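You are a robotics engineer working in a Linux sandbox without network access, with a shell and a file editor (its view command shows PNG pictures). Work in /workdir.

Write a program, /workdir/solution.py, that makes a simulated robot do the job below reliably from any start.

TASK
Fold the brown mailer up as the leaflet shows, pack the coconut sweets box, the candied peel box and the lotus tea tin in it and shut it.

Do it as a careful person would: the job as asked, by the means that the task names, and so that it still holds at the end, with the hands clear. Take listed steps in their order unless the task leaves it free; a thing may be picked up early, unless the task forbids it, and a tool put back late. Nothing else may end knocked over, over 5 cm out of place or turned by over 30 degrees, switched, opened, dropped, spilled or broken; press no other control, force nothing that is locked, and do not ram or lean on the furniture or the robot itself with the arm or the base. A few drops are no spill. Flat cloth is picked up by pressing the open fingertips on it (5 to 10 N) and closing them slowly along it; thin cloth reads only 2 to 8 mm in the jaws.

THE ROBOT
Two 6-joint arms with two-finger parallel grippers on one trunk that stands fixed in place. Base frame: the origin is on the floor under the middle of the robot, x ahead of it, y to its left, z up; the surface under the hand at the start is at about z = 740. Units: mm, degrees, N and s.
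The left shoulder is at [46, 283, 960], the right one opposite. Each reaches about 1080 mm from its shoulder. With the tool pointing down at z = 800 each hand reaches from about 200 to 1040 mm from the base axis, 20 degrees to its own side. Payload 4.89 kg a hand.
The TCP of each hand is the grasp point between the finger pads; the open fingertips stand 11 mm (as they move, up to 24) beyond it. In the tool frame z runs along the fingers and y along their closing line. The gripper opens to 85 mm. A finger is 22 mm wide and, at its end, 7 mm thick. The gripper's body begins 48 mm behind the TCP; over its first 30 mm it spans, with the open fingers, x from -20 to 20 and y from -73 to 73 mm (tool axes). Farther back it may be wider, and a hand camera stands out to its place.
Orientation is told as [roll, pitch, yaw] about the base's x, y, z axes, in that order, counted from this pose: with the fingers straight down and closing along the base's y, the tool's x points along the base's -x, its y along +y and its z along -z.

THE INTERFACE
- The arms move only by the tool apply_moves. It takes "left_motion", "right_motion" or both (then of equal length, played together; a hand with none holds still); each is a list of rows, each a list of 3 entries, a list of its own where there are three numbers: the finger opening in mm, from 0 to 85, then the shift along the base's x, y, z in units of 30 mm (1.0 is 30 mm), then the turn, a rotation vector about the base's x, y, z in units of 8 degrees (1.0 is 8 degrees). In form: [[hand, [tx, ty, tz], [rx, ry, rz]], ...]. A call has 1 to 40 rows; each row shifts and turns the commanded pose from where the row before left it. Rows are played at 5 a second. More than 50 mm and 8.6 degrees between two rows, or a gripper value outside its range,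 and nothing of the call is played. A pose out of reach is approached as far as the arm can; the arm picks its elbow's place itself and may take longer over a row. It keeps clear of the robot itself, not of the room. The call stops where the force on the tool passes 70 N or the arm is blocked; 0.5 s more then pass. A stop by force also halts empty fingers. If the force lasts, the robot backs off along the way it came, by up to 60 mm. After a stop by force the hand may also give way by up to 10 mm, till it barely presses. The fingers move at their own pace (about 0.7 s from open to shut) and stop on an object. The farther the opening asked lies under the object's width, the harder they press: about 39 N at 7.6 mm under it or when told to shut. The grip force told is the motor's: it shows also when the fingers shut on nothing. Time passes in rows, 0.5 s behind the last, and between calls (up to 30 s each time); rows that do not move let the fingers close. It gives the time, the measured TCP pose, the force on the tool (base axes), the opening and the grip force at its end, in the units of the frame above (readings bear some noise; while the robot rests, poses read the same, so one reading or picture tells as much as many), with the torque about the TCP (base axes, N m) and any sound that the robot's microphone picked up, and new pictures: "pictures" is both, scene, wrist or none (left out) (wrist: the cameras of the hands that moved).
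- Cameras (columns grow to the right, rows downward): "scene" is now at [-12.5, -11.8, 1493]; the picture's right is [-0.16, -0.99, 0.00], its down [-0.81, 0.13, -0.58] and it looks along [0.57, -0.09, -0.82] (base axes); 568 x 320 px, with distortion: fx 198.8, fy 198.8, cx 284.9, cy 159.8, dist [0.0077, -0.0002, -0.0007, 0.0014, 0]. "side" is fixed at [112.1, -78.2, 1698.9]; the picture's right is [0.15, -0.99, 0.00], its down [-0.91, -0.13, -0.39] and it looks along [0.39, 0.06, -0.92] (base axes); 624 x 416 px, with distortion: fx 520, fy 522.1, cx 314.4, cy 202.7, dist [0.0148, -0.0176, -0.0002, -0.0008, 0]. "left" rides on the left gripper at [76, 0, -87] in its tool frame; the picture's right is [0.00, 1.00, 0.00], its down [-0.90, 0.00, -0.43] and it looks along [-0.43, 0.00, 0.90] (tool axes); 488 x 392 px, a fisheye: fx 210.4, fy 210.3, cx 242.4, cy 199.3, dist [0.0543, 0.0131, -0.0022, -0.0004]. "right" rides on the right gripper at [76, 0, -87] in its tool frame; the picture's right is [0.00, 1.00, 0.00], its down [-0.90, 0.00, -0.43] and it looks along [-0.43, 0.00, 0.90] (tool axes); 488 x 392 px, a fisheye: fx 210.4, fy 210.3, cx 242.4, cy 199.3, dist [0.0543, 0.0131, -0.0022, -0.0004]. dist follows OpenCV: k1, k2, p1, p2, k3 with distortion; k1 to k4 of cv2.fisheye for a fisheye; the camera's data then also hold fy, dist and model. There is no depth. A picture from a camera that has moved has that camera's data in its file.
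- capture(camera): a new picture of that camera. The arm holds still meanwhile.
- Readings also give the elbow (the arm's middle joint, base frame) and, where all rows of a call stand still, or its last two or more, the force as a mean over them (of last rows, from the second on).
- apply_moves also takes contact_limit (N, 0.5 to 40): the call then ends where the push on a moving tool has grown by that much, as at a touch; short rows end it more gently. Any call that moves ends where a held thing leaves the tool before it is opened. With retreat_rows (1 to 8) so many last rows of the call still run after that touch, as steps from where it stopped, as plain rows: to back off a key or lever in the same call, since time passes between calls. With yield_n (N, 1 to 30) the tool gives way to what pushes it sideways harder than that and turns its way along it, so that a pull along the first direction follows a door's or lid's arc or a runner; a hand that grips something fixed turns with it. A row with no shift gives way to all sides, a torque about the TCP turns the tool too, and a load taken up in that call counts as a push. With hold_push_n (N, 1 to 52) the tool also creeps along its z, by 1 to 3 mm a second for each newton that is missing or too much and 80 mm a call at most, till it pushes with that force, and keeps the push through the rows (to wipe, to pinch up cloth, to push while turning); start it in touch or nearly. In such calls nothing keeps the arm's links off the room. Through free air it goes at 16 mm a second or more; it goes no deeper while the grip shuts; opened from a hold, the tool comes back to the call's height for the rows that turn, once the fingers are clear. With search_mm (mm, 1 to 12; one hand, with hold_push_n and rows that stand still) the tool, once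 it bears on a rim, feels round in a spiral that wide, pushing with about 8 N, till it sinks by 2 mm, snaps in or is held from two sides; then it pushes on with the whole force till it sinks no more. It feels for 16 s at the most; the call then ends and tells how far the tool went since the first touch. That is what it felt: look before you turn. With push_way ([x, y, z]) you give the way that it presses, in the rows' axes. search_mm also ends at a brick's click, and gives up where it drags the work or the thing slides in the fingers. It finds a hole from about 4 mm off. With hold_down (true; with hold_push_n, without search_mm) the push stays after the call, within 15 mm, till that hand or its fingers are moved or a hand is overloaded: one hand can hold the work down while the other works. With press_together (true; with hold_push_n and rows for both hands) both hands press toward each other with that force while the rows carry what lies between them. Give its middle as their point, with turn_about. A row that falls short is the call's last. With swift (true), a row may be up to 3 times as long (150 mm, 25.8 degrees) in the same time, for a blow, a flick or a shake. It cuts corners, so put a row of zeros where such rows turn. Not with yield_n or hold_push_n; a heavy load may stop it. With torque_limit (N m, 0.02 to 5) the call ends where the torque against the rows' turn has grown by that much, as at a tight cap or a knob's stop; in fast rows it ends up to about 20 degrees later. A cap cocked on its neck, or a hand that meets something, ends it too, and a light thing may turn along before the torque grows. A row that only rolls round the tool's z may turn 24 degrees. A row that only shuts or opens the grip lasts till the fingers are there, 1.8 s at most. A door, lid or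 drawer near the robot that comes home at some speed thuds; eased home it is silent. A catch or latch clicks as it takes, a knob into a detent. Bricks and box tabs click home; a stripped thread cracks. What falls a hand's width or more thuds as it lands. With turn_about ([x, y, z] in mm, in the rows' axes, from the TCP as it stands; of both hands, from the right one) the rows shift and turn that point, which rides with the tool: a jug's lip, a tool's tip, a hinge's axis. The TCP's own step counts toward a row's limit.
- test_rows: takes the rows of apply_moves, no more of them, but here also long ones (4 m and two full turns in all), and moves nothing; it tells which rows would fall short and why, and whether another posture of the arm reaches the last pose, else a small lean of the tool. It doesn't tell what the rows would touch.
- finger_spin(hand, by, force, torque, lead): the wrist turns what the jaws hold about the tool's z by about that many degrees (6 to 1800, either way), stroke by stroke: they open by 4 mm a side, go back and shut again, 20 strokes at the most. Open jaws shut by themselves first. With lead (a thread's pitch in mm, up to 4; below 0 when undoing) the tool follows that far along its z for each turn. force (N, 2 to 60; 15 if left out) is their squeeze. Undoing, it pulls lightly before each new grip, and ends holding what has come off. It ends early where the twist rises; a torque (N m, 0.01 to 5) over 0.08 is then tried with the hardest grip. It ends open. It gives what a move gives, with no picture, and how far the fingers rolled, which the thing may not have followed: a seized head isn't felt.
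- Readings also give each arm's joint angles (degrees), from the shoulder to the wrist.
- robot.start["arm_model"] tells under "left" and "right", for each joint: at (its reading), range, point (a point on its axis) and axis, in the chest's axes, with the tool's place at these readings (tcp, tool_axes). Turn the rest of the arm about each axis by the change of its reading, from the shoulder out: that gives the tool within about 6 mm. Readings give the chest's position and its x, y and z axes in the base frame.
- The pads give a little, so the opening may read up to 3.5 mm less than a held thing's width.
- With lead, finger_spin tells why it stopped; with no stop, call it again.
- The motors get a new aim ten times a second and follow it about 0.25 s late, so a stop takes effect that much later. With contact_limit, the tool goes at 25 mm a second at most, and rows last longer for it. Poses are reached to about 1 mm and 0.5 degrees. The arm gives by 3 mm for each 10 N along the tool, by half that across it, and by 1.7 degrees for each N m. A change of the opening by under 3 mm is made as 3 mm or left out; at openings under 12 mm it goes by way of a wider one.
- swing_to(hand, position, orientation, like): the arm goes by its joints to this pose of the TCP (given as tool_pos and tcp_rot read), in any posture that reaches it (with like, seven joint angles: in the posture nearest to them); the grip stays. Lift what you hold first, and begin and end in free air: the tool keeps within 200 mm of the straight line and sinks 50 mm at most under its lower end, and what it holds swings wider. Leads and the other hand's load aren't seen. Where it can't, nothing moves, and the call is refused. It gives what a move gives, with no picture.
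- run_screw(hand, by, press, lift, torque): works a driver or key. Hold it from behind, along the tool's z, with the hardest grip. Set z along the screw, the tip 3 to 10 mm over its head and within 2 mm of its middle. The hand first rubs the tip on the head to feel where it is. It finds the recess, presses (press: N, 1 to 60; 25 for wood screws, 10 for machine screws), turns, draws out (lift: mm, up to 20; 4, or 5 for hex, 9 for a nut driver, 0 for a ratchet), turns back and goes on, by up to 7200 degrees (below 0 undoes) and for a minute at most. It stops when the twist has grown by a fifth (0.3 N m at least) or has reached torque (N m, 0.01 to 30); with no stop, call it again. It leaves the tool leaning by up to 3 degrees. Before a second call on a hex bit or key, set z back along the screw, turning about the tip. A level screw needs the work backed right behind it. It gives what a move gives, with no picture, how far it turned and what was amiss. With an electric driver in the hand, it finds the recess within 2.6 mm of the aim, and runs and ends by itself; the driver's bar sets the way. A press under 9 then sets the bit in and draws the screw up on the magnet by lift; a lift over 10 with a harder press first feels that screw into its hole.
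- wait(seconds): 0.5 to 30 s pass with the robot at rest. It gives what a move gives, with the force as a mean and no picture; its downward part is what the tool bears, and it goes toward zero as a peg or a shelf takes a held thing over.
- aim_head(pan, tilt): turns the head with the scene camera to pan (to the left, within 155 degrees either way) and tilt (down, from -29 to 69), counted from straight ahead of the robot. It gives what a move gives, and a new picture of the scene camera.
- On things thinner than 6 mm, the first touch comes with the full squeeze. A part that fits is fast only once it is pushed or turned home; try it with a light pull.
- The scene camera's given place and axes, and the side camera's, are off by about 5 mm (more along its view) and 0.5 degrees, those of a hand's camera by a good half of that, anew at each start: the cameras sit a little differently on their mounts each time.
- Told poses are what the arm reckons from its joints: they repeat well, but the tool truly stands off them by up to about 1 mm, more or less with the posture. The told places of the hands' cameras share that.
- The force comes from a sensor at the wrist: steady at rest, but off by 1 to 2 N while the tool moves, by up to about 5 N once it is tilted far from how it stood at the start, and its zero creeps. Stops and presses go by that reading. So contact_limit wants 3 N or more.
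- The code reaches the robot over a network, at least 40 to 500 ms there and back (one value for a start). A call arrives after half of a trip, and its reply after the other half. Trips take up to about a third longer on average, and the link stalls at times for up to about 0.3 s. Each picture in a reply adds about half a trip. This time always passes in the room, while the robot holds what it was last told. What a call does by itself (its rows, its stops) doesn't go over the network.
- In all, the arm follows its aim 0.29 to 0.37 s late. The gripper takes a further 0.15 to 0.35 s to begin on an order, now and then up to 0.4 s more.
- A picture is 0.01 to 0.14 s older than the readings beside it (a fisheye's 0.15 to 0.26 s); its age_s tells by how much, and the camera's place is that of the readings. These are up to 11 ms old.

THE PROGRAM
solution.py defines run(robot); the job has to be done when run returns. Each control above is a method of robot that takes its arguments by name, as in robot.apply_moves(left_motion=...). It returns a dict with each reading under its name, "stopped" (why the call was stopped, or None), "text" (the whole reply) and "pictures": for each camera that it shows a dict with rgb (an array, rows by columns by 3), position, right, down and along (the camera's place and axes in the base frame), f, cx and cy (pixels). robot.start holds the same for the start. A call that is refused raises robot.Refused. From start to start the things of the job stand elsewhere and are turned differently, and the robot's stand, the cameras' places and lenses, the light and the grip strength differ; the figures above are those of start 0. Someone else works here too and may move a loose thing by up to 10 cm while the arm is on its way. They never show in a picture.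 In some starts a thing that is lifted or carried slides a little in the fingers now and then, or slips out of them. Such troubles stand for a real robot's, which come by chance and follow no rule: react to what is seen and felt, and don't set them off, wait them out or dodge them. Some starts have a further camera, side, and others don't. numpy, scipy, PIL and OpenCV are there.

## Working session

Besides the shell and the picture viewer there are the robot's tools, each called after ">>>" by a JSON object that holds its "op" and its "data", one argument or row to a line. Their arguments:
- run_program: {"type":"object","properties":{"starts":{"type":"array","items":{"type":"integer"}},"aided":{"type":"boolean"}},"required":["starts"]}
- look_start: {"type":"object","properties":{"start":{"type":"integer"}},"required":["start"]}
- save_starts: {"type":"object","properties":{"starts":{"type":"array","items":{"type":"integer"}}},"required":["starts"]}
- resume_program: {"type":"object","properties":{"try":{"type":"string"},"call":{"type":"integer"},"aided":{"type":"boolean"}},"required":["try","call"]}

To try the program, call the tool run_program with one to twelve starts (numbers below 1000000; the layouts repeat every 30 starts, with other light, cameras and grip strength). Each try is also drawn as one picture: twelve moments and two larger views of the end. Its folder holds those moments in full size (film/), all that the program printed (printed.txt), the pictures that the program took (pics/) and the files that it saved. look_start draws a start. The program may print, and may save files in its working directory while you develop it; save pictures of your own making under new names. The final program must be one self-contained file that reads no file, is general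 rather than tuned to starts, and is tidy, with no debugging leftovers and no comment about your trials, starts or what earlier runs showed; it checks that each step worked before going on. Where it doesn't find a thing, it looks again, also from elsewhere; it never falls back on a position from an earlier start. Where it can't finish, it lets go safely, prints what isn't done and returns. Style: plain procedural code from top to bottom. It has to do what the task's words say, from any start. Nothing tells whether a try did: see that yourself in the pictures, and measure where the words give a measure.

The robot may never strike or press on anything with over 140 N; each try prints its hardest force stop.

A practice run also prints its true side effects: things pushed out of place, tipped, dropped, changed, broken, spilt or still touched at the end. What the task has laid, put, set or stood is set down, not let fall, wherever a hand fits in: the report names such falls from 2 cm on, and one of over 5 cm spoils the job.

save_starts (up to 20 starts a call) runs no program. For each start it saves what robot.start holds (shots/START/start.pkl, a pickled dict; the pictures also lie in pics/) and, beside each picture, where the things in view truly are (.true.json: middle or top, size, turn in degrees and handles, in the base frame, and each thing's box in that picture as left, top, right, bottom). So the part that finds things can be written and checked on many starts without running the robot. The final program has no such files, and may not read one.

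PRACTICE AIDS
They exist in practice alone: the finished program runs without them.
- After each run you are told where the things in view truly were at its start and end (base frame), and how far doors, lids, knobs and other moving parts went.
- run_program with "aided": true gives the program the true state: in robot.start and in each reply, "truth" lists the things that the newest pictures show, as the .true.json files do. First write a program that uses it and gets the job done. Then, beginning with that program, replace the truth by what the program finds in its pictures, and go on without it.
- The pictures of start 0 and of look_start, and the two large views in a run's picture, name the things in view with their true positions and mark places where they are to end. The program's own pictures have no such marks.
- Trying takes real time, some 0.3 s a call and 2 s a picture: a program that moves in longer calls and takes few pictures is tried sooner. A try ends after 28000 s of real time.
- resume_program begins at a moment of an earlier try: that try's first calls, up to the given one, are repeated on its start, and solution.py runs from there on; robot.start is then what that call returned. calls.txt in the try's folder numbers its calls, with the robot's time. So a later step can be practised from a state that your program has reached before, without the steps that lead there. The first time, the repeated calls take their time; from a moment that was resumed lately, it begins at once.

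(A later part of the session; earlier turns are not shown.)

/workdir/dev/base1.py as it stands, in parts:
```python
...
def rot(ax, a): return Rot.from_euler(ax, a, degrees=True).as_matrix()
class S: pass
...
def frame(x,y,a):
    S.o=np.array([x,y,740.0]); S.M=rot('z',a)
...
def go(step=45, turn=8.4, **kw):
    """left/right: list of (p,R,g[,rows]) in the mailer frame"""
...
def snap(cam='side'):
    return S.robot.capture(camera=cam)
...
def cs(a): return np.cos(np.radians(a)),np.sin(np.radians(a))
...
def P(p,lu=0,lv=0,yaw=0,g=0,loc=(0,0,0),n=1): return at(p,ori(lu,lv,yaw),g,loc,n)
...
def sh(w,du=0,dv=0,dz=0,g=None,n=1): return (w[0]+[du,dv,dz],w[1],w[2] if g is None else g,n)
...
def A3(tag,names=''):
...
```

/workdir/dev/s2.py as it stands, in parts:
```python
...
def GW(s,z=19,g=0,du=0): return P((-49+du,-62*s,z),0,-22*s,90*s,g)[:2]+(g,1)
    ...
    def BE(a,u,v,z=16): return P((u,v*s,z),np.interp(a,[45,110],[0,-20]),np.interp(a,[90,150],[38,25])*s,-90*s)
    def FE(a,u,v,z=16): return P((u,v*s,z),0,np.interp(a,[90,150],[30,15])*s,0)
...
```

```bash
cd /workdir; cat dev/base1.py; echo ------; cat dev/s1.py; echo ------; cat dev/s2.py; echo ------; cat dev/s3.py; echo -----; tail -30 solution.py; cat dev/last.sh
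```

```text
import numpy as np, cv2, json, pickle, time
from scipy.spatial.transform import Rotation as Rot
R0 = np.diag([-1.0, 1.0, -1.0])
HANDS=('left','right')
def rpy(r): return Rot.from_euler('xyz', r, degrees=True).as_matrix() @ R0
def rot(ax, a): return Rot.from_euler(ax, a, degrees=True).as_matrix()
class S: pass
def sync(r=None):
    r = r or S.last
    S.cmd = {h: (np.array(r[h+'_tool_pos'], float), rpy(r[h+'_tcp_rot']), min(85,max(0,r[h+'_finger_gap']))) for h in HANDS}
def truth():
    return {t['name'].replace('brown mailer ',''):t for t in S.last.get('truth',[])}
def init(robot):
    S.robot = robot; S.last = robot.start; sync()
    S.o=np.zeros(3); S.M=np.eye(3)
def frame(x,y,a):
    S.o=np.array([x,y,740.0]); S.M=rot('z',a)
def W(p): return S.o+S.M@np.array(p,float)
def L(p): return S.M.T@(np.array(p,float)-S.o)
def between(a,b,step,turn,n=1):
    rv=Rot.from_matrix(b[1]@a[1].T).as_rotvec(degrees=True)
    return max(n,int(np.ceil(np.linalg.norm(b[0]-a[0])/step)),int(np.ceil(np.linalg.norm(rv)/turn)))
def blend(a,b,s):
    rv=Rot.from_matrix(b[1]@a[1].T).as_rotvec()
    return (a[0]+(b[0]-a[0])*s,Rot.from_rotvec(rv*s).as_matrix()@a[1],b[2])
def go(step=45, turn=8.4, **kw):
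    """left/right: list of (p,R,g[,rows]) in the mailer frame"""
    tg = {h: kw.pop(h) for h in HANDS if h in kw}
    tg = {h: (v if isinstance(v,list) else [v]) for h,v in tg.items()}
    path=[]; prev={h:S.cmd[h] for h in tg}
    for i in range(max(len(v) for v in tg.values())):
        w={h:v[min(i,len(v)-1)] for h,v in tg.items()}
        nxt={h:(W(x[0]),S.M@x[1],x[2]) for h,x in w.items()}
        n=max(between(prev[h],nxt[h],step,turn,w[h][3] if len(w[h])>3 and i<len(tg[h]) else 1) for h in tg)
        path+=[{h:blend(prev[h],nxt[h],k/n) for h in tg} for k in range(1,n+1)]
        prev=nxt
    pic=kw.pop('pictures',None)
    while path:
        n=max(between(S.cmd[h],path[0][h],49,8.55) for h in tg)
        path=[{h:blend(S.cmd[h],path[0][h],k/n) for h in tg} for k in range(1,n)]+path
        rows={h:[] for h in tg}
        for w in path[:40]:
            for h in tg:
                a,b=S.cmd[h],w[h]
                rows[h].append([float(b[2]),((b[0]-a[0])/30).tolist(),(Rot.from_matrix(b[1]@a[1].T).as_rotvec(degrees=True)/8).tolist()])
                S.cmd[h]=b
        k=dict(kw)
        if pic and len(path)<=40: k['pictures']=pic
        S.last = S.robot.apply_moves(**{h+'_motion':r for h,r in rows.items()},**k)
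        why=S.last['stopped']
        if not why:
            for h in tg:
                if h+' hand out of reach' in S.last['text']:
                    print('SHORT',[l for l in S.last['text'].split('\n') if 'out of reach' in l])
                    S.cmd[h]=(np.array(S.last[h+'_tool_pos'], float), rpy(S.last[h+'_tcp_rot']), S.cmd[h][2])
            path=path[40:]; continue
        print('STOP',why[:60])
        for h in tg: S.cmd[h]=(np.array(S.last[h+'_tool_pos'], float), rpy(S.last[h+'_tcp_rot']), S.cmd[h][2])
        if 'left the tool' not in why: break
        path=path[min(int(why.split('row ')[1].split()[0]),len(path))-1:]
    return S.last
def short(n): return ''.join(w[0] for w in n.split()).upper()
def log(tag=''):
    r=S.last; s=f"[{tag}] t={r['t']}"
    for h in HANDS:
        s+=f" {h[0]}:{np.round(L(r[h+'_tool_pos']),1).tolist()} F{np.round(S.M.T@np.array(r[h+'_contact_force']),1).tolist()} g{r[h+'_finger_gap']}"
    T=truth()
    s+='\n      '+' '.join(f"{short(n)}={t['now']:.0f}" for n,t in sorted(T.items()) if 'now' in t)
    if 'brown mailer' in T:
        t=T['brown mailer']; s+=f" M={t['centre']},{t['yaw']},{t['tilt']}"
    for l in r['text'].split('\n'):
        if any(k in l for k in ('sound','click','thud','heard','short')): s+='\n      '+l
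    print(s)
def snap(cam='side'):
    return S.robot.capture(camera=cam)
def run(robot):
    import sys,traceback
    sys.stdout=open('log.txt','w')
    try:
        init(robot); main(robot)
    except Exception:
        print(traceback.format_exc())
    sys.stdout.close(); sys.stdout=sys.__stdout__
def Rzy(z,x):
    z=np.array(z,float); z/=np.linalg.norm(z); x=np.array(x,float); x=x-z*(x@z); x/=np.linalg.norm(x)
    return np.column_stack([x,np.cross(z,x),z])
def tframe():
    t=truth()['brown mailer']; frame(t['centre'][0],t['centre'][1],t['yaw']+90)
def tipoff(g):
    return 11+np.sqrt(57.5**2-(37-(85.4-g)/2)**2)-44
def at(p,R,g=0,loc=(0,0,0),n=1):
    """pose that puts the point loc (tool axes, from the middle of the tip) at p"""
    return (np.array(p,float)-R@(np.array(loc,float)+[0,0,tipoff(g)]),R,g,n)
def hinge_moment(h,o,ax):
    r=S.last; F=np.array(r[h+'_contact_force']); M=np.array(r[h+'_moment'])
    return float((M+np.cross((np.array(r[h+'_tool_pos'])-W(o))/1000,F))@(S.M@np.array(ax,float)))
def brief(tag,h,names,o=None,ax=None):
    T=truth(); r=S.last
    s=f"[{tag}] {h[0]}:{np.round(L(r[h+'_tool_pos']),1).tolist()} F{np.round(S.M.T@np.array(r[h+'_contact_force']),1).tolist()} "
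    if o is not None: s+=f"M={hinge_moment(h,o,ax):.3f} "
    A={short(n):t['now'] for n,t in T.items() if 'now' in t}
    s+=' '.join(f"{n}={A.get(n)}" for n in names.split())
    t=T.get('brown mailer')
    if t: s+=f" {t['centre']},{t['yaw']},{t['tilt']}"
    print(s)
def hold(n=3):
    go(**{h:(L(S.cmd[h][0]),S.M.T@S.cmd[h][1],S.cmd[h][2],n) for h in HANDS})
def cs(a): return np.cos(np.radians(a)),np.sin(np.radians(a))
def ori(lu=0,lv=0,yaw=0): return rot('y',lu)@rot('x',-lv)@rot('z',yaw)@R0
def P(p,lu=0,lv=0,yaw=0,g=0,loc=(0,0,0),n=1): return at(p,ori(lu,lv,yaw),g,loc,n)
def here(h): return (L(S.cmd[h][0]),S.M.T@S.cmd[h][1],S.cmd[h][2],1)
def sh(w,du=0,dv=0,dz=0,g=None,n=1): return (w[0]+[du,dv,dz],w[1],w[2] if g is None else g,n)
def upto(w,z): return (np.array([w[0][0],w[0][1],z]),w[1],w[2],1)
def A3(tag,names=''):
    T=truth(); r=S.last
    s=f"[{tag}] t={r['t']:.0f} "+' '.join(f"{h[0]}F{np.round(S.M.T@np.array(r[h+'_contact_force'])).astype(int).tolist()}" for h in HANDS)+' '
    A={short(n):t['now'] for n,t in T.items() if 'now' in t}
    s+=' '.join(f"{n}={A[n]:.0f}" for n in (names.split() or sorted(A)) if n in A)
    t=T.get('brown mailer')
    if t: s+=f" M{np.round(L(t['centre'])).astype(int).tolist()} a{t['yaw']+90:.0f} tilt{t['tilt']}"
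    for l in r['text'].split('\n'):
        if any(k in l for k in ('sound','click','thud','heard','short')): s+=' | '+l
    print(s.replace(', ',','))
------
def two(z,v=125): return {h:P((0,s*v,z)) for h,s in(('left',1),('right',-1))}
def slide(x,y,a=0):
    tframe(); go(**two(60))
    for i in range(3):
        tframe()
        if abs(S.o[0]-x)<3 and abs(S.o[1]-y)<10 and abs(truth()['brown mailer']['yaw']+90-a)<2: break
        go(**two(10)); go(**two(0.3),step=6)
        frame(x,y,a)
        go(**two(0.3),step=3.5,turn=1.5); go(**two(20),step=6); A3('slid','x')
    tframe()
def lidpose(a):
    c,s=cs(a); off=np.interp(a,[8,15,75,105,148],[24,28,22,14,7])
    R=rot('z',np.interp(a,[60,110],[22,0]))@ori(0,-np.interp(a,[100,150],[45,15]),-90)
    p=np.array([49,-63,1.4])+169*np.array([c,0,s])+off*np.array([s,0,-c]); p[2]=max(p[2],12)
    return at(p,R,0)
def backwall(edge):
    SS=lambda z,lean,n=1:P((-93.5,25,z),lean,0,-90,85,(0,-42.5,0) ,n)
    H=lambda z,n=1:P((-8,25,z),4,0,-90,85,(0,42.5,0),n)
    print(SS(0,0)[0],H(0)[0])
    go(left=[SS(40,-20),SS(12,-20)],right=[sh(lidpose(8),20,-60,40),sh(lidpose(8),20,-50,0)])
    lever=edge+93.5
    go(left=SS(2.8-lever*.29,-21),step=4); A3('seesaw','FW')
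    go(right=lidpose(8),step=20); A3('under','FW')
    go(left=[SS(2.8-lever*.15,-9,4),H(-6,5)]); A3('hold','FW BW L RLW')
    go(right=[lidpose(b) for b in list(range(20,91,10))],step=20); A3('top','BW L TF RLW')
    go(right=[lidpose(b) for b in list(range(80,39,-10))],step=20); A3('back','BW L TF RLW')
    F=lambda z:P((0,168,z),0,15,-90,60,(11,0,0))
    go(left=[H(30),F(30),F(12)]); go(left=F(-5),step=6); A3('flap','BW L TF RLW')
    for top in (60,75,90,120):
        go(right=[lidpose(b) for b in (top-10,top)],step=16); A3(f'up{top}','BW L TF RLW')
    go(right=[lidpose(b) for b in (130,140,148)],step=16); A3('top','BW L TF RLW')
    S.last=S.robot.wait(seconds=5); A3('top','BW L TF RLW')
    go(right=[lidpose(b) for b in range(140,69,-10)],step=20); A3('back','BW L TF RLW')
    go(right=[sh(here('right'),10,-90,20)],left=F(60)); A3('free')
def frontwall(s):
    a,b=('left','right')[::s]
    H=lambda z:P((10,52*s,z),-17,0,0,50,(11,0,0))
    def B(t,lu=None):
        c,sn=cs(t); d=np.array([-c,0,sn]); n=np.array([-sn,0,-c]); hinge=np.array([-49,-60*s,1.4])
        R=ori(np.interp(t,[0,60,140],[-18,-25,-35]),0,175*s)
        p=hinge+53.3*d+1.4*n+np.interp(t,[0,65],[16,13])*R[:,2] if t<65 else hinge+41*d+1.4*n
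        return at(p,R,0,(11,0,0))
    go(**{a:[P((-30,180*s,200),0,0,0,50),P((-30,180*s,200),0,0,0,50),H(60),H(12)],b:[P((-30,-180*s,150),0,0,-60*s if s>0 else 100*s),P((-60,-180*s,100),0,0,90*s),P((-110,-100*s,50),-15,0,175*s),sh(B(0),-15,0,40)]})
    go(**{a:H(-8),b:sh(B(0),-7,0,-2)},step=10); A3('hold','FW')
    go(**{b:[B(x) for x in range(0,61,10)]},step=6)
    go(**{b:[B(x) for x in list(range(70,141,10))+[143]]},step=8); A3('top','FW LFE RFE')
    S.last=S.robot.wait(seconds=8)
    go(**{b:[B(x) for x in range(130,69,-10)]},step=10); A3('back','FW')
    go(**{b:sh(here(b),-20,0,60),a:H(70)},step=20); A3('free')
------
def park(h,z=200):
    s=1 if h=='left' else -1
    w=here(h); go(**{h:[upto(w,max(w[0][2],140)),P((-30,230*s,z),0,0,0,w[2])]})
def GW(s,z=19,g=0,du=0): return P((-49+du,-62*s,z),0,-22*s,90*s,g)[:2]+(g,1)
def grab(s):
    """the hand of the far side takes the front wall"""
    a='right' if s>0 else 'left'
    base=GW(s)
    go(**{a:[sh(base,-4,-25*s,70,g=34),sh(base,-4,0,0,g=34)]},step=30)
    go(**{a:[sh(base,-2,0,0,g=0),sh(base,0,0,0,g=0,n=2)]}); A3(f'grab {S.last[a+"_finger_gap"]}','FW')
def letgo(s):
    a='right' if s>0 else 'left'
    base=GW(s)
    go(**{a:[sh(base,0,0,0,g=34),sh(base,-4,0,0,g=34),sh(base,-4,-25*s,70,g=34)]},step=30); A3('letgo')
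def ears(s):
    b='left' if s>0 else 'right'
    N='L' if s>0 else 'R'
    def BE(a,u,v,z=16): return P((u,v*s,z),np.interp(a,[45,110],[0,-20]),np.interp(a,[90,150],[38,25])*s,-90*s)
    def FE(a,u,v,z=16): return P((u,v*s,z),0,np.interp(a,[90,150],[30,15])*s,0)
    back=[(0,79,118),(20,63,124),(45,40,120),(70,27,111),(90,20,100),(110,18,89),(130,19,77),(150,26,65),(160,32,61)]
    front=[(0,-61,118),(20,-53,120),(45,-39,119),(70,-27,109),(90,-22,98),(110,-17,92),(130,-14,81),(150,-18,68),(160,-24,62)]
    go(**{b:[BE(0,90,190,90),BE(0,90,170,30),BE(0,90,118)]},step=30); A3('at',f'{N}BE BW')
    for i in (2,4,6,7,8):
        go(**{b:[BE(*x) for x in back[(i-1 if i<7 else i):i+1]]},step=6); A3(f'be{back[i][0]}',f'{N}BE BW FW')
    snap('side'); S.last=S.robot.wait(seconds=6); A3('held',f'{N}BE BW')
    go(**{b:[BE(*x) for x in back[6:3:-1]]+[BE(80,15,125,25),BE(80,0,160,80)]},step=12); A3('free',f'{N}BE BW')
    go(**{b:[FE(0,-72,150,80),FE(0,-72,118)]},step=30)
    for i in (2,4,6,7,8):
        go(**{b:[FE(*x) for x in front[(i-1 if i<7 else i):i+1]]},step=6); A3(f'fe{front[i][0]}',f'{N}FE {N}BE FW')
    S.last=S.robot.wait(seconds=6); A3('held',f'{N}FE')
    go(**{b:[FE(*x) for x in front[6:3:-1]]+[FE(80,-22,125,25),FE(80,-22,160,80)]},step=12); A3('free',f'{N}FE {N}BE BW'); snap('side')
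def carry(s,x,y):
    a='right' if s>0 else 'left'
    frame(x,y,0); go(**{a:sh(GW(s),0,0,.5)},step=15); go(**{a:GW(s)}); A3('carried','FW BW')
------
def rolled(w,s,a):
    Q=rot('x',-a*s); o=np.array([0,93*s,1.4])
    return (o+Q@(w[0]-o),Q@w[1],w[2],1)
def precrease(s,hs,top=58):
    a='right' if hs>0 else 'left'; N='L' if s>0 else 'R'
    go(**{a:[rolled(GW(hs),s,x) for x in np.linspace(0,top,10)[1:]]},step=20); A3('roll',f'{N}OW {N}WT {N}IW BW'); snap('side')
    S.last=S.robot.wait(seconds=4)
    go(**{a:[rolled(GW(hs),s,x) for x in np.linspace(top,0,10)[1:]]},step=20); A3('unroll',f'{N}OW {N}WT {N}IW BW')
def sidewall(s):
    b='left' if s>0 else 'right'; N='L' if s>0 else 'R'; names=f'{N}OW {N}WT {N}IW BW {N}BE {N}FE'
    def F(v,z,g,lean,which,n=1):
        """inner edge of the outer (1) or the inner (-1) fingertip at v, z"""
        return P((2,v*s,z),-np.interp(lean,[0,20],[10,0]),lean*s,0,g,(0,which*s*g/2,0),n)
    def lift(t,deep=15):
        c,sn=cs(t); lean=np.interp(t,[30,90],[24,10]); lc,ls=cs(lean)
        return F(93+114.5*c+1.4*sn-deep*ls,1.4+114.5*sn-1.4*c-deep*lc,24,lean,1)
    def over(t,r=38):
        c,sn=cs(t)
        return F(91-r*sn+1.4*c-3*sn,55+r*c+1.4*sn,24,np.interp(t,[0,90],[10,0]),1)
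    go(**{b:[sh(lift(25),0,25*s,60),sh(lift(25),0,25*s,-8)]},step=30); A3('at',names)
    go(**{b:[sh(lift(25),0,0,-3)]+[lift(t) for t in range(30,61,10)]},step=8); A3('l60',names)
    go(**{b:[lift(t) for t in range(70,91,10)]},step=8); A3('l90',names); snap('side')
    for t in (30,60,90):
        go(**{b:[over(x) for x in (t-15,t)]},step=6); A3(f'over{t}',names)
    snap('side'); snap(b)
    S.last=S.robot.wait(seconds=3)
    go(**{b:[F(52,58,24,0,-1,4),F(52,58,46,0,-1,6)]}); A3('shift',names); snap(b)
    go(**{b:[F(52,40,46,0,-1,4)]}); A3('down',names)
    go(**{b:[F(54,26,44,0,-1,4)]}); A3('down',names); snap(b)
    for g in (36,28,21,15,10):
        go(**{b:F(96.5-g-(2 if g==10 else 0),26,g,0,-1,4)}); A3(f'g{g} {S.last[b+"_finger_gap"]} {S.last[b+"_grip_force"]}',names)
    snap(b)
    go(**{b:[P((2,89.5*s,26),-10,0,0,30,n=5),P((2,89.5*s,80),-10,0,0,30)]},step=20); A3('free',names); snap('side'); snap(b)
-----
    go(**{a:[rolled(GW(hs),s,x) for x in np.linspace(top,0,10)[1:]]},step=20); A3('unroll',f'{N}OW {N}WT {N}IW BW')
def sidewall(s):
    b='left' if s>0 else 'right'; N='L' if s>0 else 'R'; names=f'{N}OW {N}WT {N}IW BW {N}BE {N}FE'
    def F(v,z,g,lean,which,n=1):
        """inner edge of the outer (1) or the inner (-1) fingertip at v, z"""
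        return P((2,v*s,z),-np.interp(lean,[0,20],[10,0]),lean*s,0,g,(0,which*s*g/2,0),n)
    def lift(t,deep=15):
        c,sn=cs(t); lean=np.interp(t,[30,90],[24,10]); lc,ls=cs(lean)
        return F(93+114.5*c+1.4*sn-deep*ls,1.4+114.5*sn-1.4*c-deep*lc,24,lean,1)
    def over(t,r=38):
        c,sn=cs(t)
        return F(91-r*sn+1.4*c-3*sn,55+r*c+1.4*sn,24,np.interp(t,[0,90],[10,0]),1)
    go(**{b:[sh(lift(25),0,25*s,60),sh(lift(25),0,25*s,-8)]},step=30); A3('at',names)
    go(**{b:[sh(lift(25),0,0,-3)]+[lift(t) for t in range(30,61,10)]},step=8); A3('l60',names)
    go(**{b:[lift(t) for t in range(70,91,10)]},step=8); A3('l90',names); snap('side')
    for t in (30,60,90):
        go(**{b:[over(x) for x in (t-15,t)]},step=6); A3(f'over{t}',names)
    snap('side'); snap(b)
    S.last=S.robot.wait(seconds=3)
    go(**{b:[F(52,58,24,0,-1,4),F(52,58,46,0,-1,6)]}); A3('shift',names); snap(b)
    go(**{b:[F(52,40,46,0,-1,4)]}); A3('down',names)
    go(**{b:[F(54,26,44,0,-1,4)]}); A3('down',names); snap(b)
    for g in (36,28,21,15,10):
        go(**{b:F(96.5-g-(2 if g==10 else 0),26,g,0,-1,4)}); A3(f'g{g} {S.last[b+"_finger_gap"]} {S.last[b+"_grip_force"]}',names)
    snap(b)
    go(**{b:[P((2,89.5*s,26),-10,0,0,30,n=5),P((2,89.5*s,80),-10,0,0,30)]},step=20); A3('free',names); snap('side'); snap(b)
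def main(robot):
    frame(425,-20,0); S.cmd['right']=(W(GW(1)[0]),GW(1)[1],0); sync(); S.cmd['right']=S.cmd['right'][:2]+(0,)
    go(left=[P((-30,330,230),0,0,0,24)])
    precrease(1,1); sidewall(1)
cd /workdir; r=$(ls -d runs/* | tail -1); echo $(date +%H:%M) $r; cut -c1-220 $r/log.txt | tail -${N:-70}; [ $# -gt 0 ] && python3 dev/mont.py $(basename $r) "$@"; true
```

>>> {"op": "resume_program", "data": {
  "try": "021_start0",
  "call": 69,
  "aided": true
}}

```text
start 0: the program ran to its end; ended at 244 s after 30 calls; force stops 0; side effects: gift front is still touched; gift left inner is still touched; picture: runs/022_start0/film.png
truly, at the start (base frame, mm): brown mailer middle [441.0, -40.0, 741.0], turned -87.0 degrees; coconut sweets box middle [439.0, 266.0, 751.0], turned -151.0 degrees; brown mailer inside top [445.0, -40.0, 743.0], turned -87.0 degrees; candied peel box middle [508.0, -287.0, 750.0], turned 49.0 degrees; lotus tea tin middle [658.0, -246.0, 752.0], turned 50.0 degrees; filter housing middle [601.0, -378.0, 807.0], turned -90.0 degrees; filter housing middle [496.0, -378.0, 807.0], turned -90.0 degrees; filter housing middle [391.0, -378.0, 807.0], turned -90.0 degrees; yellow end piece middle [571.0, -458.0, 747.0], turned -90.0 degrees; yellow end piece middle [481.0, -458.0, 747.0], turned -90.0 degrees; brown mailer left lid wing middle [585.0, 68.0, 741.0], turned to 0.0 degrees (shut 90.0, open 0.0); brown mailer left back ear middle [509.0, 74.0, 741.0], turned to 0.0 degrees (shut 90.0, open 0.0); yellow end piece middle [391.0, -458.0, 747.0], turned -90.0 degrees; leaflet middle [785.0, 15.0, 873.0], turned -90.0 degrees; brown mailer left inner wall middle [432.0, 139.0, 741.0], turned to -0.0 degrees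 (shut 90.0, open 0.0); brown mailer right inner wall middle [449.0, -219.0, 741.0], turned to 0.0 degrees (shut 90.0, open 0.0)
truly, at the end (base frame, mm): brown mailer middle [424.0, -19.0, 742.0], turned -90.0 degrees; coconut sweets box middle [439.0, 266.0, 751.0], turned -151.0 degrees; brown mailer inside top [428.0, -19.0, 743.0], turned -90.0 degrees; candied peel box middle [508.0, -287.0, 750.0], turned 49.0 degrees; lotus tea tin middle [658.0, -246.0, 752.0], turned 50.0 degrees; brown mailer right front ear middle [371.0, -129.0, 767.0], turned to -9.5 degrees (shut 90.0, open 0.0); brown mailer left inner wall middle [424.0, 100.0, 802.0], turned to 16.8 degrees (shut 90.0, open 0.0); brown mailer front wall middle [375.0, -19.0, 768.0], turned to 90.0 degrees (shut 90.0, open 0.0); brown mailer right outer wall middle [424.0, -139.0, 742.0], turned to 0.8 degrees (shut 90.0, open 0.0); brown mailer left wall top middle [424.0, 115.0, 777.0], turned to 69.3 degrees (shut 90.0, open 0.0); brown mailer left back ear middle [463.0, 71.0, 773.0], turned to 89.8 degrees (shut 90.0, open 0.0); brown mailer left front ear middle [396.0, 72.0, 767.0], turned to 86.4 degrees (shut 90.0, open 0.0); brown mailer left outer wall middle [424.0, 96.0, 758.0], turned to 37.4 degrees (shut 90.0, open 0.0); brown mailer left lid wing middle [512.0, 82.0, 835.0], turned to -1.1 degrees (shut 90.0, open 0.0); brown mailer right wall top middle [424.0, -169.0, 742.0], turned to 0.4 degrees (shut 90.0, open 0.0); brown mailer right back ear middle [483.0, -130.0, 764.0], turned to -1.0 degrees (shut 90.0, open 0.0)
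truly, parts that move: brown mailer left lid wing turns from 90 (shut) to 0 (open) degrees: 0 at the start, -1.3 to 0 on the way, -1.1 at the end; brown mailer left back ear turns from 90 (shut) to 0 (open) degrees: 0 at the start, -1.1 to 154.9 on the way, 89.8 at the end; brown mailer left inner wall turns from 90 (shut) to 0 (open) degrees: -0 at the start, -0.5 to 29.8 on the way, 16.8 at the end; brown mailer right inner wall turns from 90 (shut) to 0 (open) degrees: 0 at the start, 0 to 0 on the way, -0 at the end; brown mailer right lid wing turns from 90 (shut) to 0 (open) degrees: 0 at the start, 0 to 0 on the way, 0 at the end; brown mailer lid turns from 90 (shut) to 0 (open) degrees: 1.3 at the start, 0.5 to 1.3 on the way, 0.5 at the end; brown mailer back wall turns from 90 (shut) to 0 (open) degrees: 78.5 at the start, 67.3 to 80.3 on the way, 67.4 at the end; brown mailer right back ear turns from 90 (shut) to 0 (open) degrees: -1.1 at the start, -1.1 to -1 on the way, -1 at the end
```

```bash
cd /workdir; sh dev/last.sh side 130 60 560 400 1.4 2 -4; cat dev/mont.py
```

```text
12:22 runs/022_start0
[roll] t=181 lF[0,0,0] rF[1,-1,4] BW=71 M[0,45,80] a0 tilt57
[unroll] t=189 lF[0,-1,1] rF[-2,-1,7] BW=70 M[-1,1,3] a0 tilt1
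[at] t=191 lF[0,-1,1] rF[0,0,3] LOW=19 LWT=-1 LIW=-0 BW=70 LFE=92 M[0,1,2] a0 tilt0
[l60] t=195 lF[1,0,0] rF[-1,-1,5] LOW=55 LWT=5 LIW=4 LBE=91 LFE=92 M[-1,1,2] a0 tilt1
[l90] t=197 lF[0,1,0] rF[-1,-1,5] LOW=86 LWT=6 LIW=5 LBE=91 LFE=92 M[-1,1,2] a0 tilt1
[over30] t=199 lF[1,2,2] rF[-1,-1,4] LOW=91 LWT=20 LIW=13 LBE=91 LFE=92 M[-1,1,2] a0 tilt0
[over60] t=201 lF[1,2,2] rF[-1,-1,5] LOW=91 LWT=48 LIW=16 LBE=93 LFE=92 M[-1,1,2] a0 tilt0
[over90] t=202 lF[1,1,2] rF[-1,0,3] LOW=90 LWT=64 LIW=30 BW=70 LBE=96 LFE=92 M[-1,1,2] a0 tilt0
[shift] t=209 lF[0,0,3] rF[-1,1,0] LOW=46 LWT=86 LIW=25 BW=70 LBE=79 LFE=92 M[-1,0,2] a0 tilt0
[down] t=211 lF[3,3,6] rF[-1,-2,3] LOW=65 LWT=89 LIW=22 BW=71 LBE=124 LFE=115 M[-1,0,1] a0 tilt0
[down] t=213 lF[1,-5,12] rF[-2,-2,5] LOW=66 LWT=86 LIW=27 BW=71 LBE=125 LFE=103 M[-1,0,1] a0 tilt0
[g36 41.2 5.1] t=219 lF[1,-4,9] rF[0,4,6] LOW=60 LWT=85 LIW=29 BW=69 LBE=116 LFE=87 M[-1,2,1] a0 tilt0
[g28 34.9 14.6] t=221 lF[-2,-3,8] rF[0,4,5] LOW=51 LWT=88 LIW=28 BW=68 LBE=103 LFE=86 M[-1,2,1] a0 tilt0
[g21 35.1 14.8] t=227 lF[2,-2,7] rF[-1,0,3] LOW=46 LWT=89 LIW=27 BW=68 LBE=96 LFE=86 M[-1,2,1] a0 tilt0
[g15 35.6 14.7] t=234 lF[2,-2,9] rF[0,2,2] LOW=43 LWT=91 LIW=27 BW=67 LBE=91 LFE=86 M[-1,2,2] a0 tilt0
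[g10 35.6 15.1] t=240 lF[0,-1,8] rF[0,2,0] LOW=42 LWT=91 LIW=26 BW=67 LBE=92 LFE=86 M[-1,2,2] a0 tilt0
STOP stopped in row 4 (left hand): the held thing left the tool; 
[free] t=244 lF[0,0,0] rF[-1,1,0] LOW=43 LWT=67 LIW=16 LBE=90 LFE=86 M[-1,1,2] a0 tilt0
import sys,glob,cv2,numpy as np
# mont.py run cam [x0 y0 x1 y1 scale cols first last]
r=glob.glob(f'/workdir/runs/{sys.argv[1]}*')[0]; cam=sys.argv[2]
a=[float(x) for x in sys.argv[3:]]
f=sorted(glob.glob(f'{r}/pics/*_{cam}.png'))
if len(a)>6: f=f[int(a[6]):(int(a[7]) if len(a)>7 else None)]
ims=[]
for x in f:
    im=cv2.imread(x)
    if a: im=cv2.resize(im[int(a[1]):int(a[3]),int(a[0]):int(a[2])],None,fx=a[4],fy=a[4],interpolation=cv2.INTER_CUBIC)
    cv2.putText(im,x.split('/')[-1][:3],(3,14),0,.5,(0,255,255),1); ims.append(im)
c=int(a[5]) if len(a)>5 else 3
while len(ims)%c: ims.append(ims[0]*0)
cv2.imwrite('/workdir/v/a.png',np.vstack([np.hstack(ims[i:i+c]) for i in range(0,len(ims),c)]))
```

View /workdir/v/a.png

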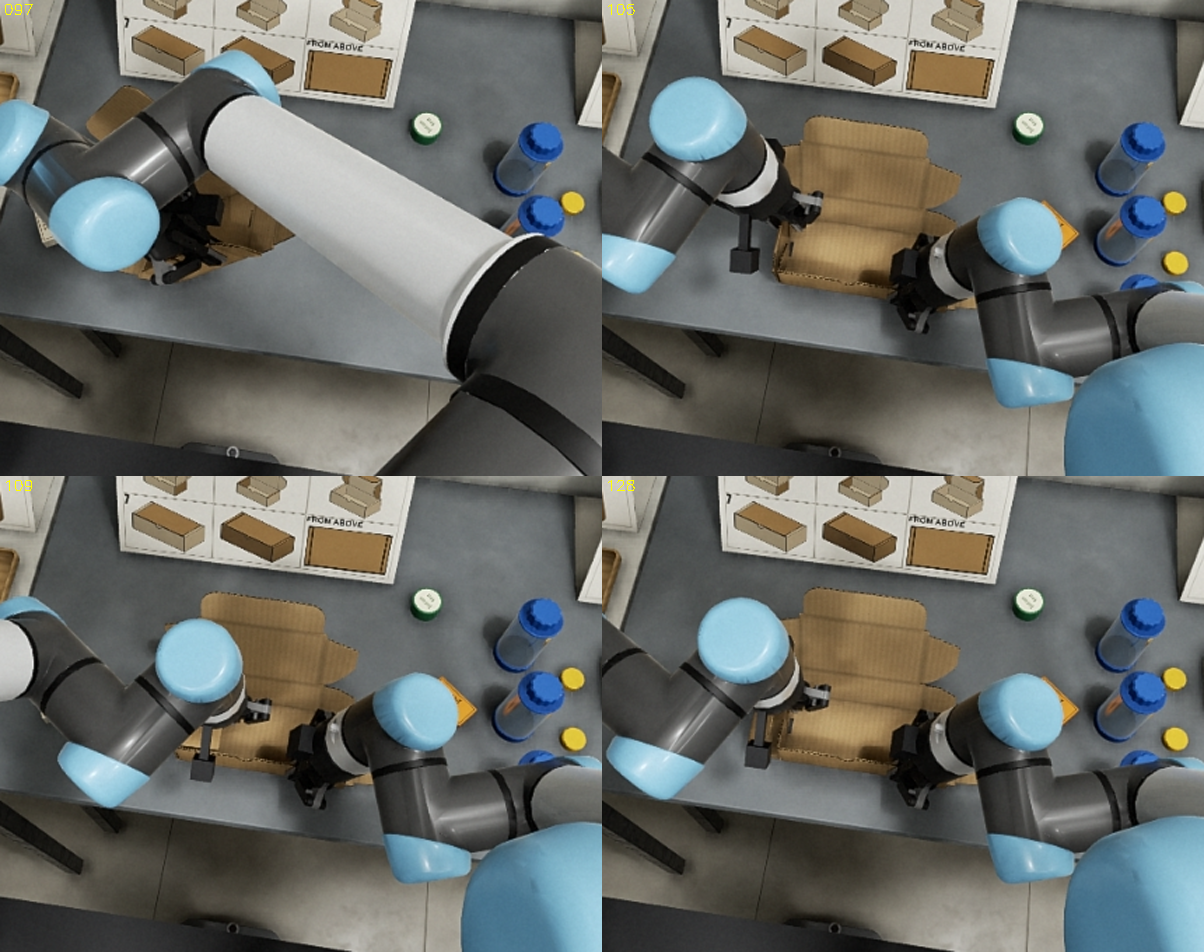

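```bash
cd /workdir; cp v/a.png v/b.png; ls runs/022_start0/pics | tail -20; python3 dev/mont.py 022 left 0 0 488 392 1.2 2 -5
```

```text
097_side.json
097_side.png
105_side.json
105_side.png
109_side.json
109_side.png
110_left.json
110_left.png
114_left.json
114_left.png
117_left.json
117_left.png
125_left.json
125_left.png
128_side.json
128_side.png
129_left.json
129_left.png
```

View /workdir/v/a.png

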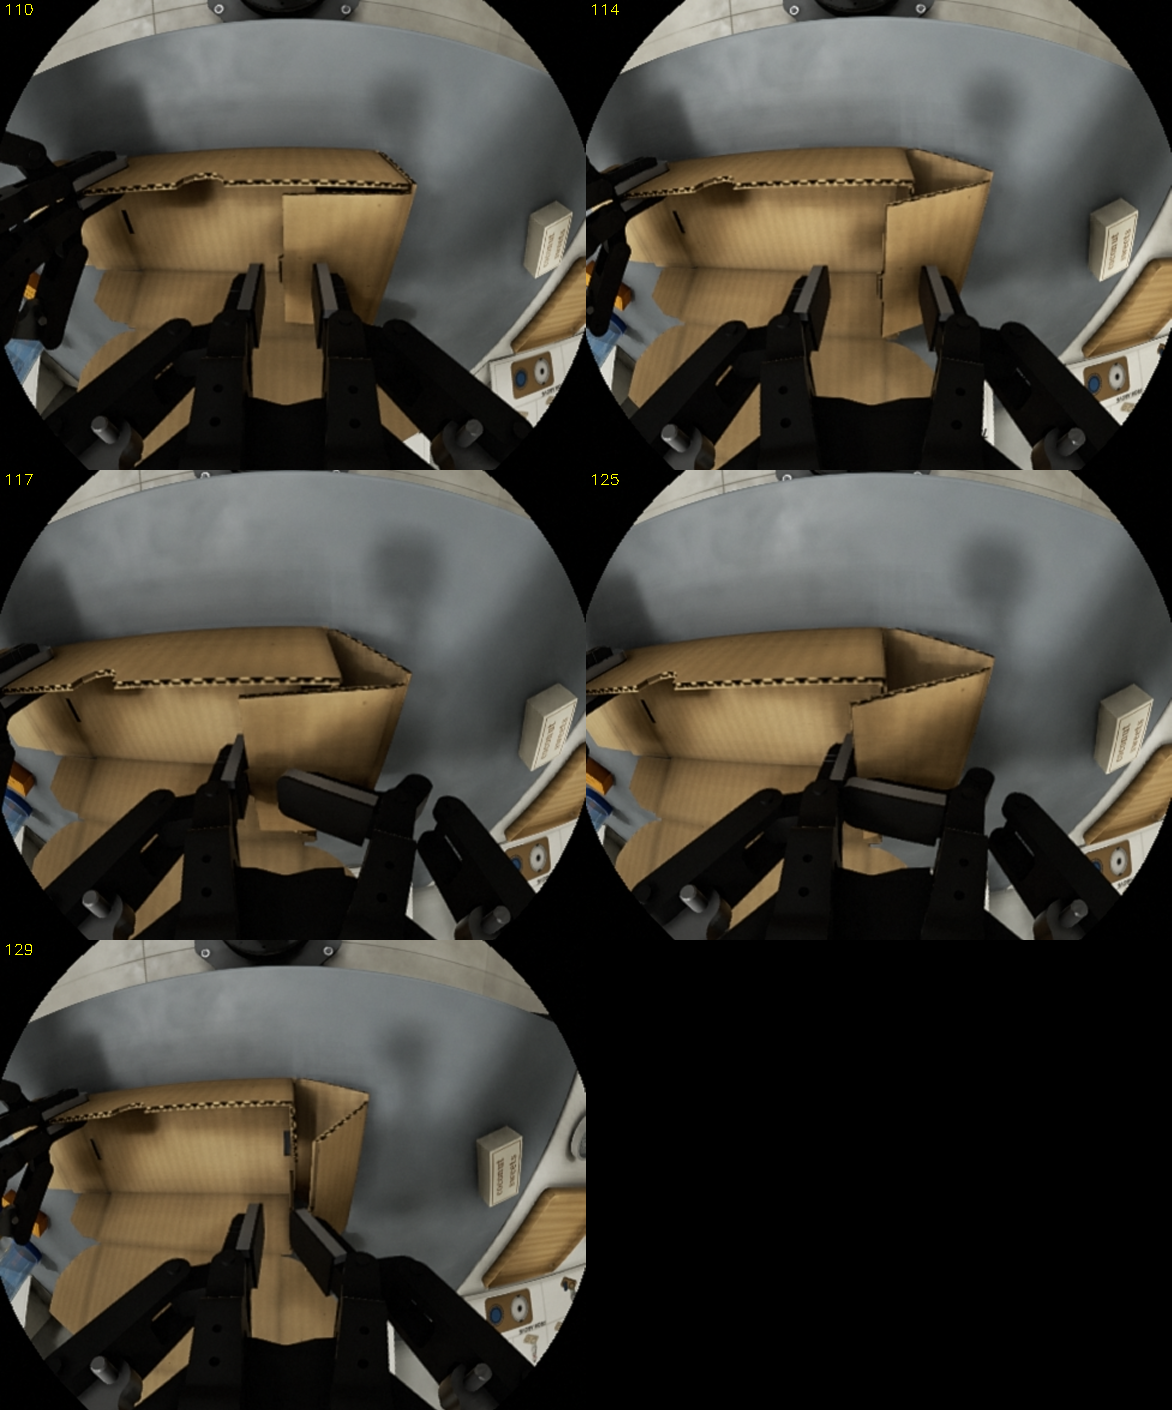

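```bash
cd /workdir; cat > dev/s3.py <<'E'
def rolled(w,s,a):
    Q=rot('x',-a*s); o=np.array([0,93*s,1.4])
    return (o+Q@(w[0]-o),Q@w[1],w[2],1)
def sidewall(s):
    a,b=('right','left')[::s]; N='L' if s>0 else 'R'; names=f'{N}OW {N}WT {N}IW BW {N}BE {N}FE'
    def F(v,z,g,lean,which,n=1):
        """inner edge of the outer (1) or the inner (-1) fingertip at v, z"""
        return P((0,v*s,z),0,lean*s,0,g,(0,which*s*g/2,0),n)
    def lift(t,deep=15):
        c,sn=cs(t); lean=np.interp(t,[0,25,90],[42,28,10]); lc,ls=cs(lean)
        return F(93+114.5*c+1.4*sn-deep*ls,1.4+114.5*sn-1.4*c-deep*lc,30,lean,1)
    def face(t,r):
        wt=min(t*.68,90); c,sn=cs(t); wc,ws=cs(wt)
        return 93-7*ws-r*sn+1.4*c, 54.9+7*wc+r*c+1.4*sn
    def over(t):
        v,z=face(t,34); return F(v-3*cs(t)[1],z,30,np.interp(t,[0,90],[10,0]),1)
    r0=10
    first=rolled(lift(0),-s,r0)
    go(**{a:rolled(GW(s),-s,r0),b:[sh(first,0,15*s,70)]},step=30); 
    go(**{b:sh(first,0,15*s,-5)},step=30);A3('at',names); snap(b)
    go(**{b:[rolled(lift(t),-s,r0*(1-t/30)) for t in (0,10,20,30)],a:[rolled(GW(s),-s,r0*(1-t/30)) for t in (0,10,20,30)]},step=8); A3('l30',names)
    go(**{b:[lift(t) for t in range(40,91,10)]},step=12); A3('l90',names)
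    go(**{b:[over(x) for x in range(15,106,15)]},step=8); A3(f'over',names)
    S.last=S.robot.wait(seconds=3)
    go(**{b:[over(x) for x in (75,45)]+[F(100,105,30,10,1),F(150,115,30,25,1)]},step=15); A3('rest',names); snap(b)
    go(**{b:[F(150,115,58,45,-1),F(150,85,58,45,-1)]},step=30); A3('again',names)
    go(**{b:[F(125,86,58,45,-1),F(93,90,58,45,-1),F(*face(50,36),58,45,-1)]},step=10); A3('t50',names); snap(b)
    for t,lean,g in ((70,40,58),(90,33,58),(105,22,50),(120,12,43),(135,4,36),(150,0,29),(165,0,20),(180,0,12),(180,0,8)):
        v,z=face(t,36); go(**{b:F(v+(0 if t<180 else (10-g)/2),z,g,lean,-1,3)},step=8); A3(f't{t} {S.last[b+"_finger_gap"]} {S.last[b+"_grip_force"]}',names)
        if t in(90,135,180): snap(b)
    go(**{b:[P((0,89.5*s,19),0,0,0,30,n=5),P((0,89.5*s,80),0,0,0,30)]},step=20); A3('free',names); snap(b)
E
cat dev/base1.py dev/s1.py dev/s2.py dev/s3.py > solution.py; cat >> solution.py <<'E'
def main(robot):
    frame(425,-20,0); S.cmd['right']=S.cmd['right'][:2]+(0,)
    sidewall(1)
E
```

```text
(no output)
```

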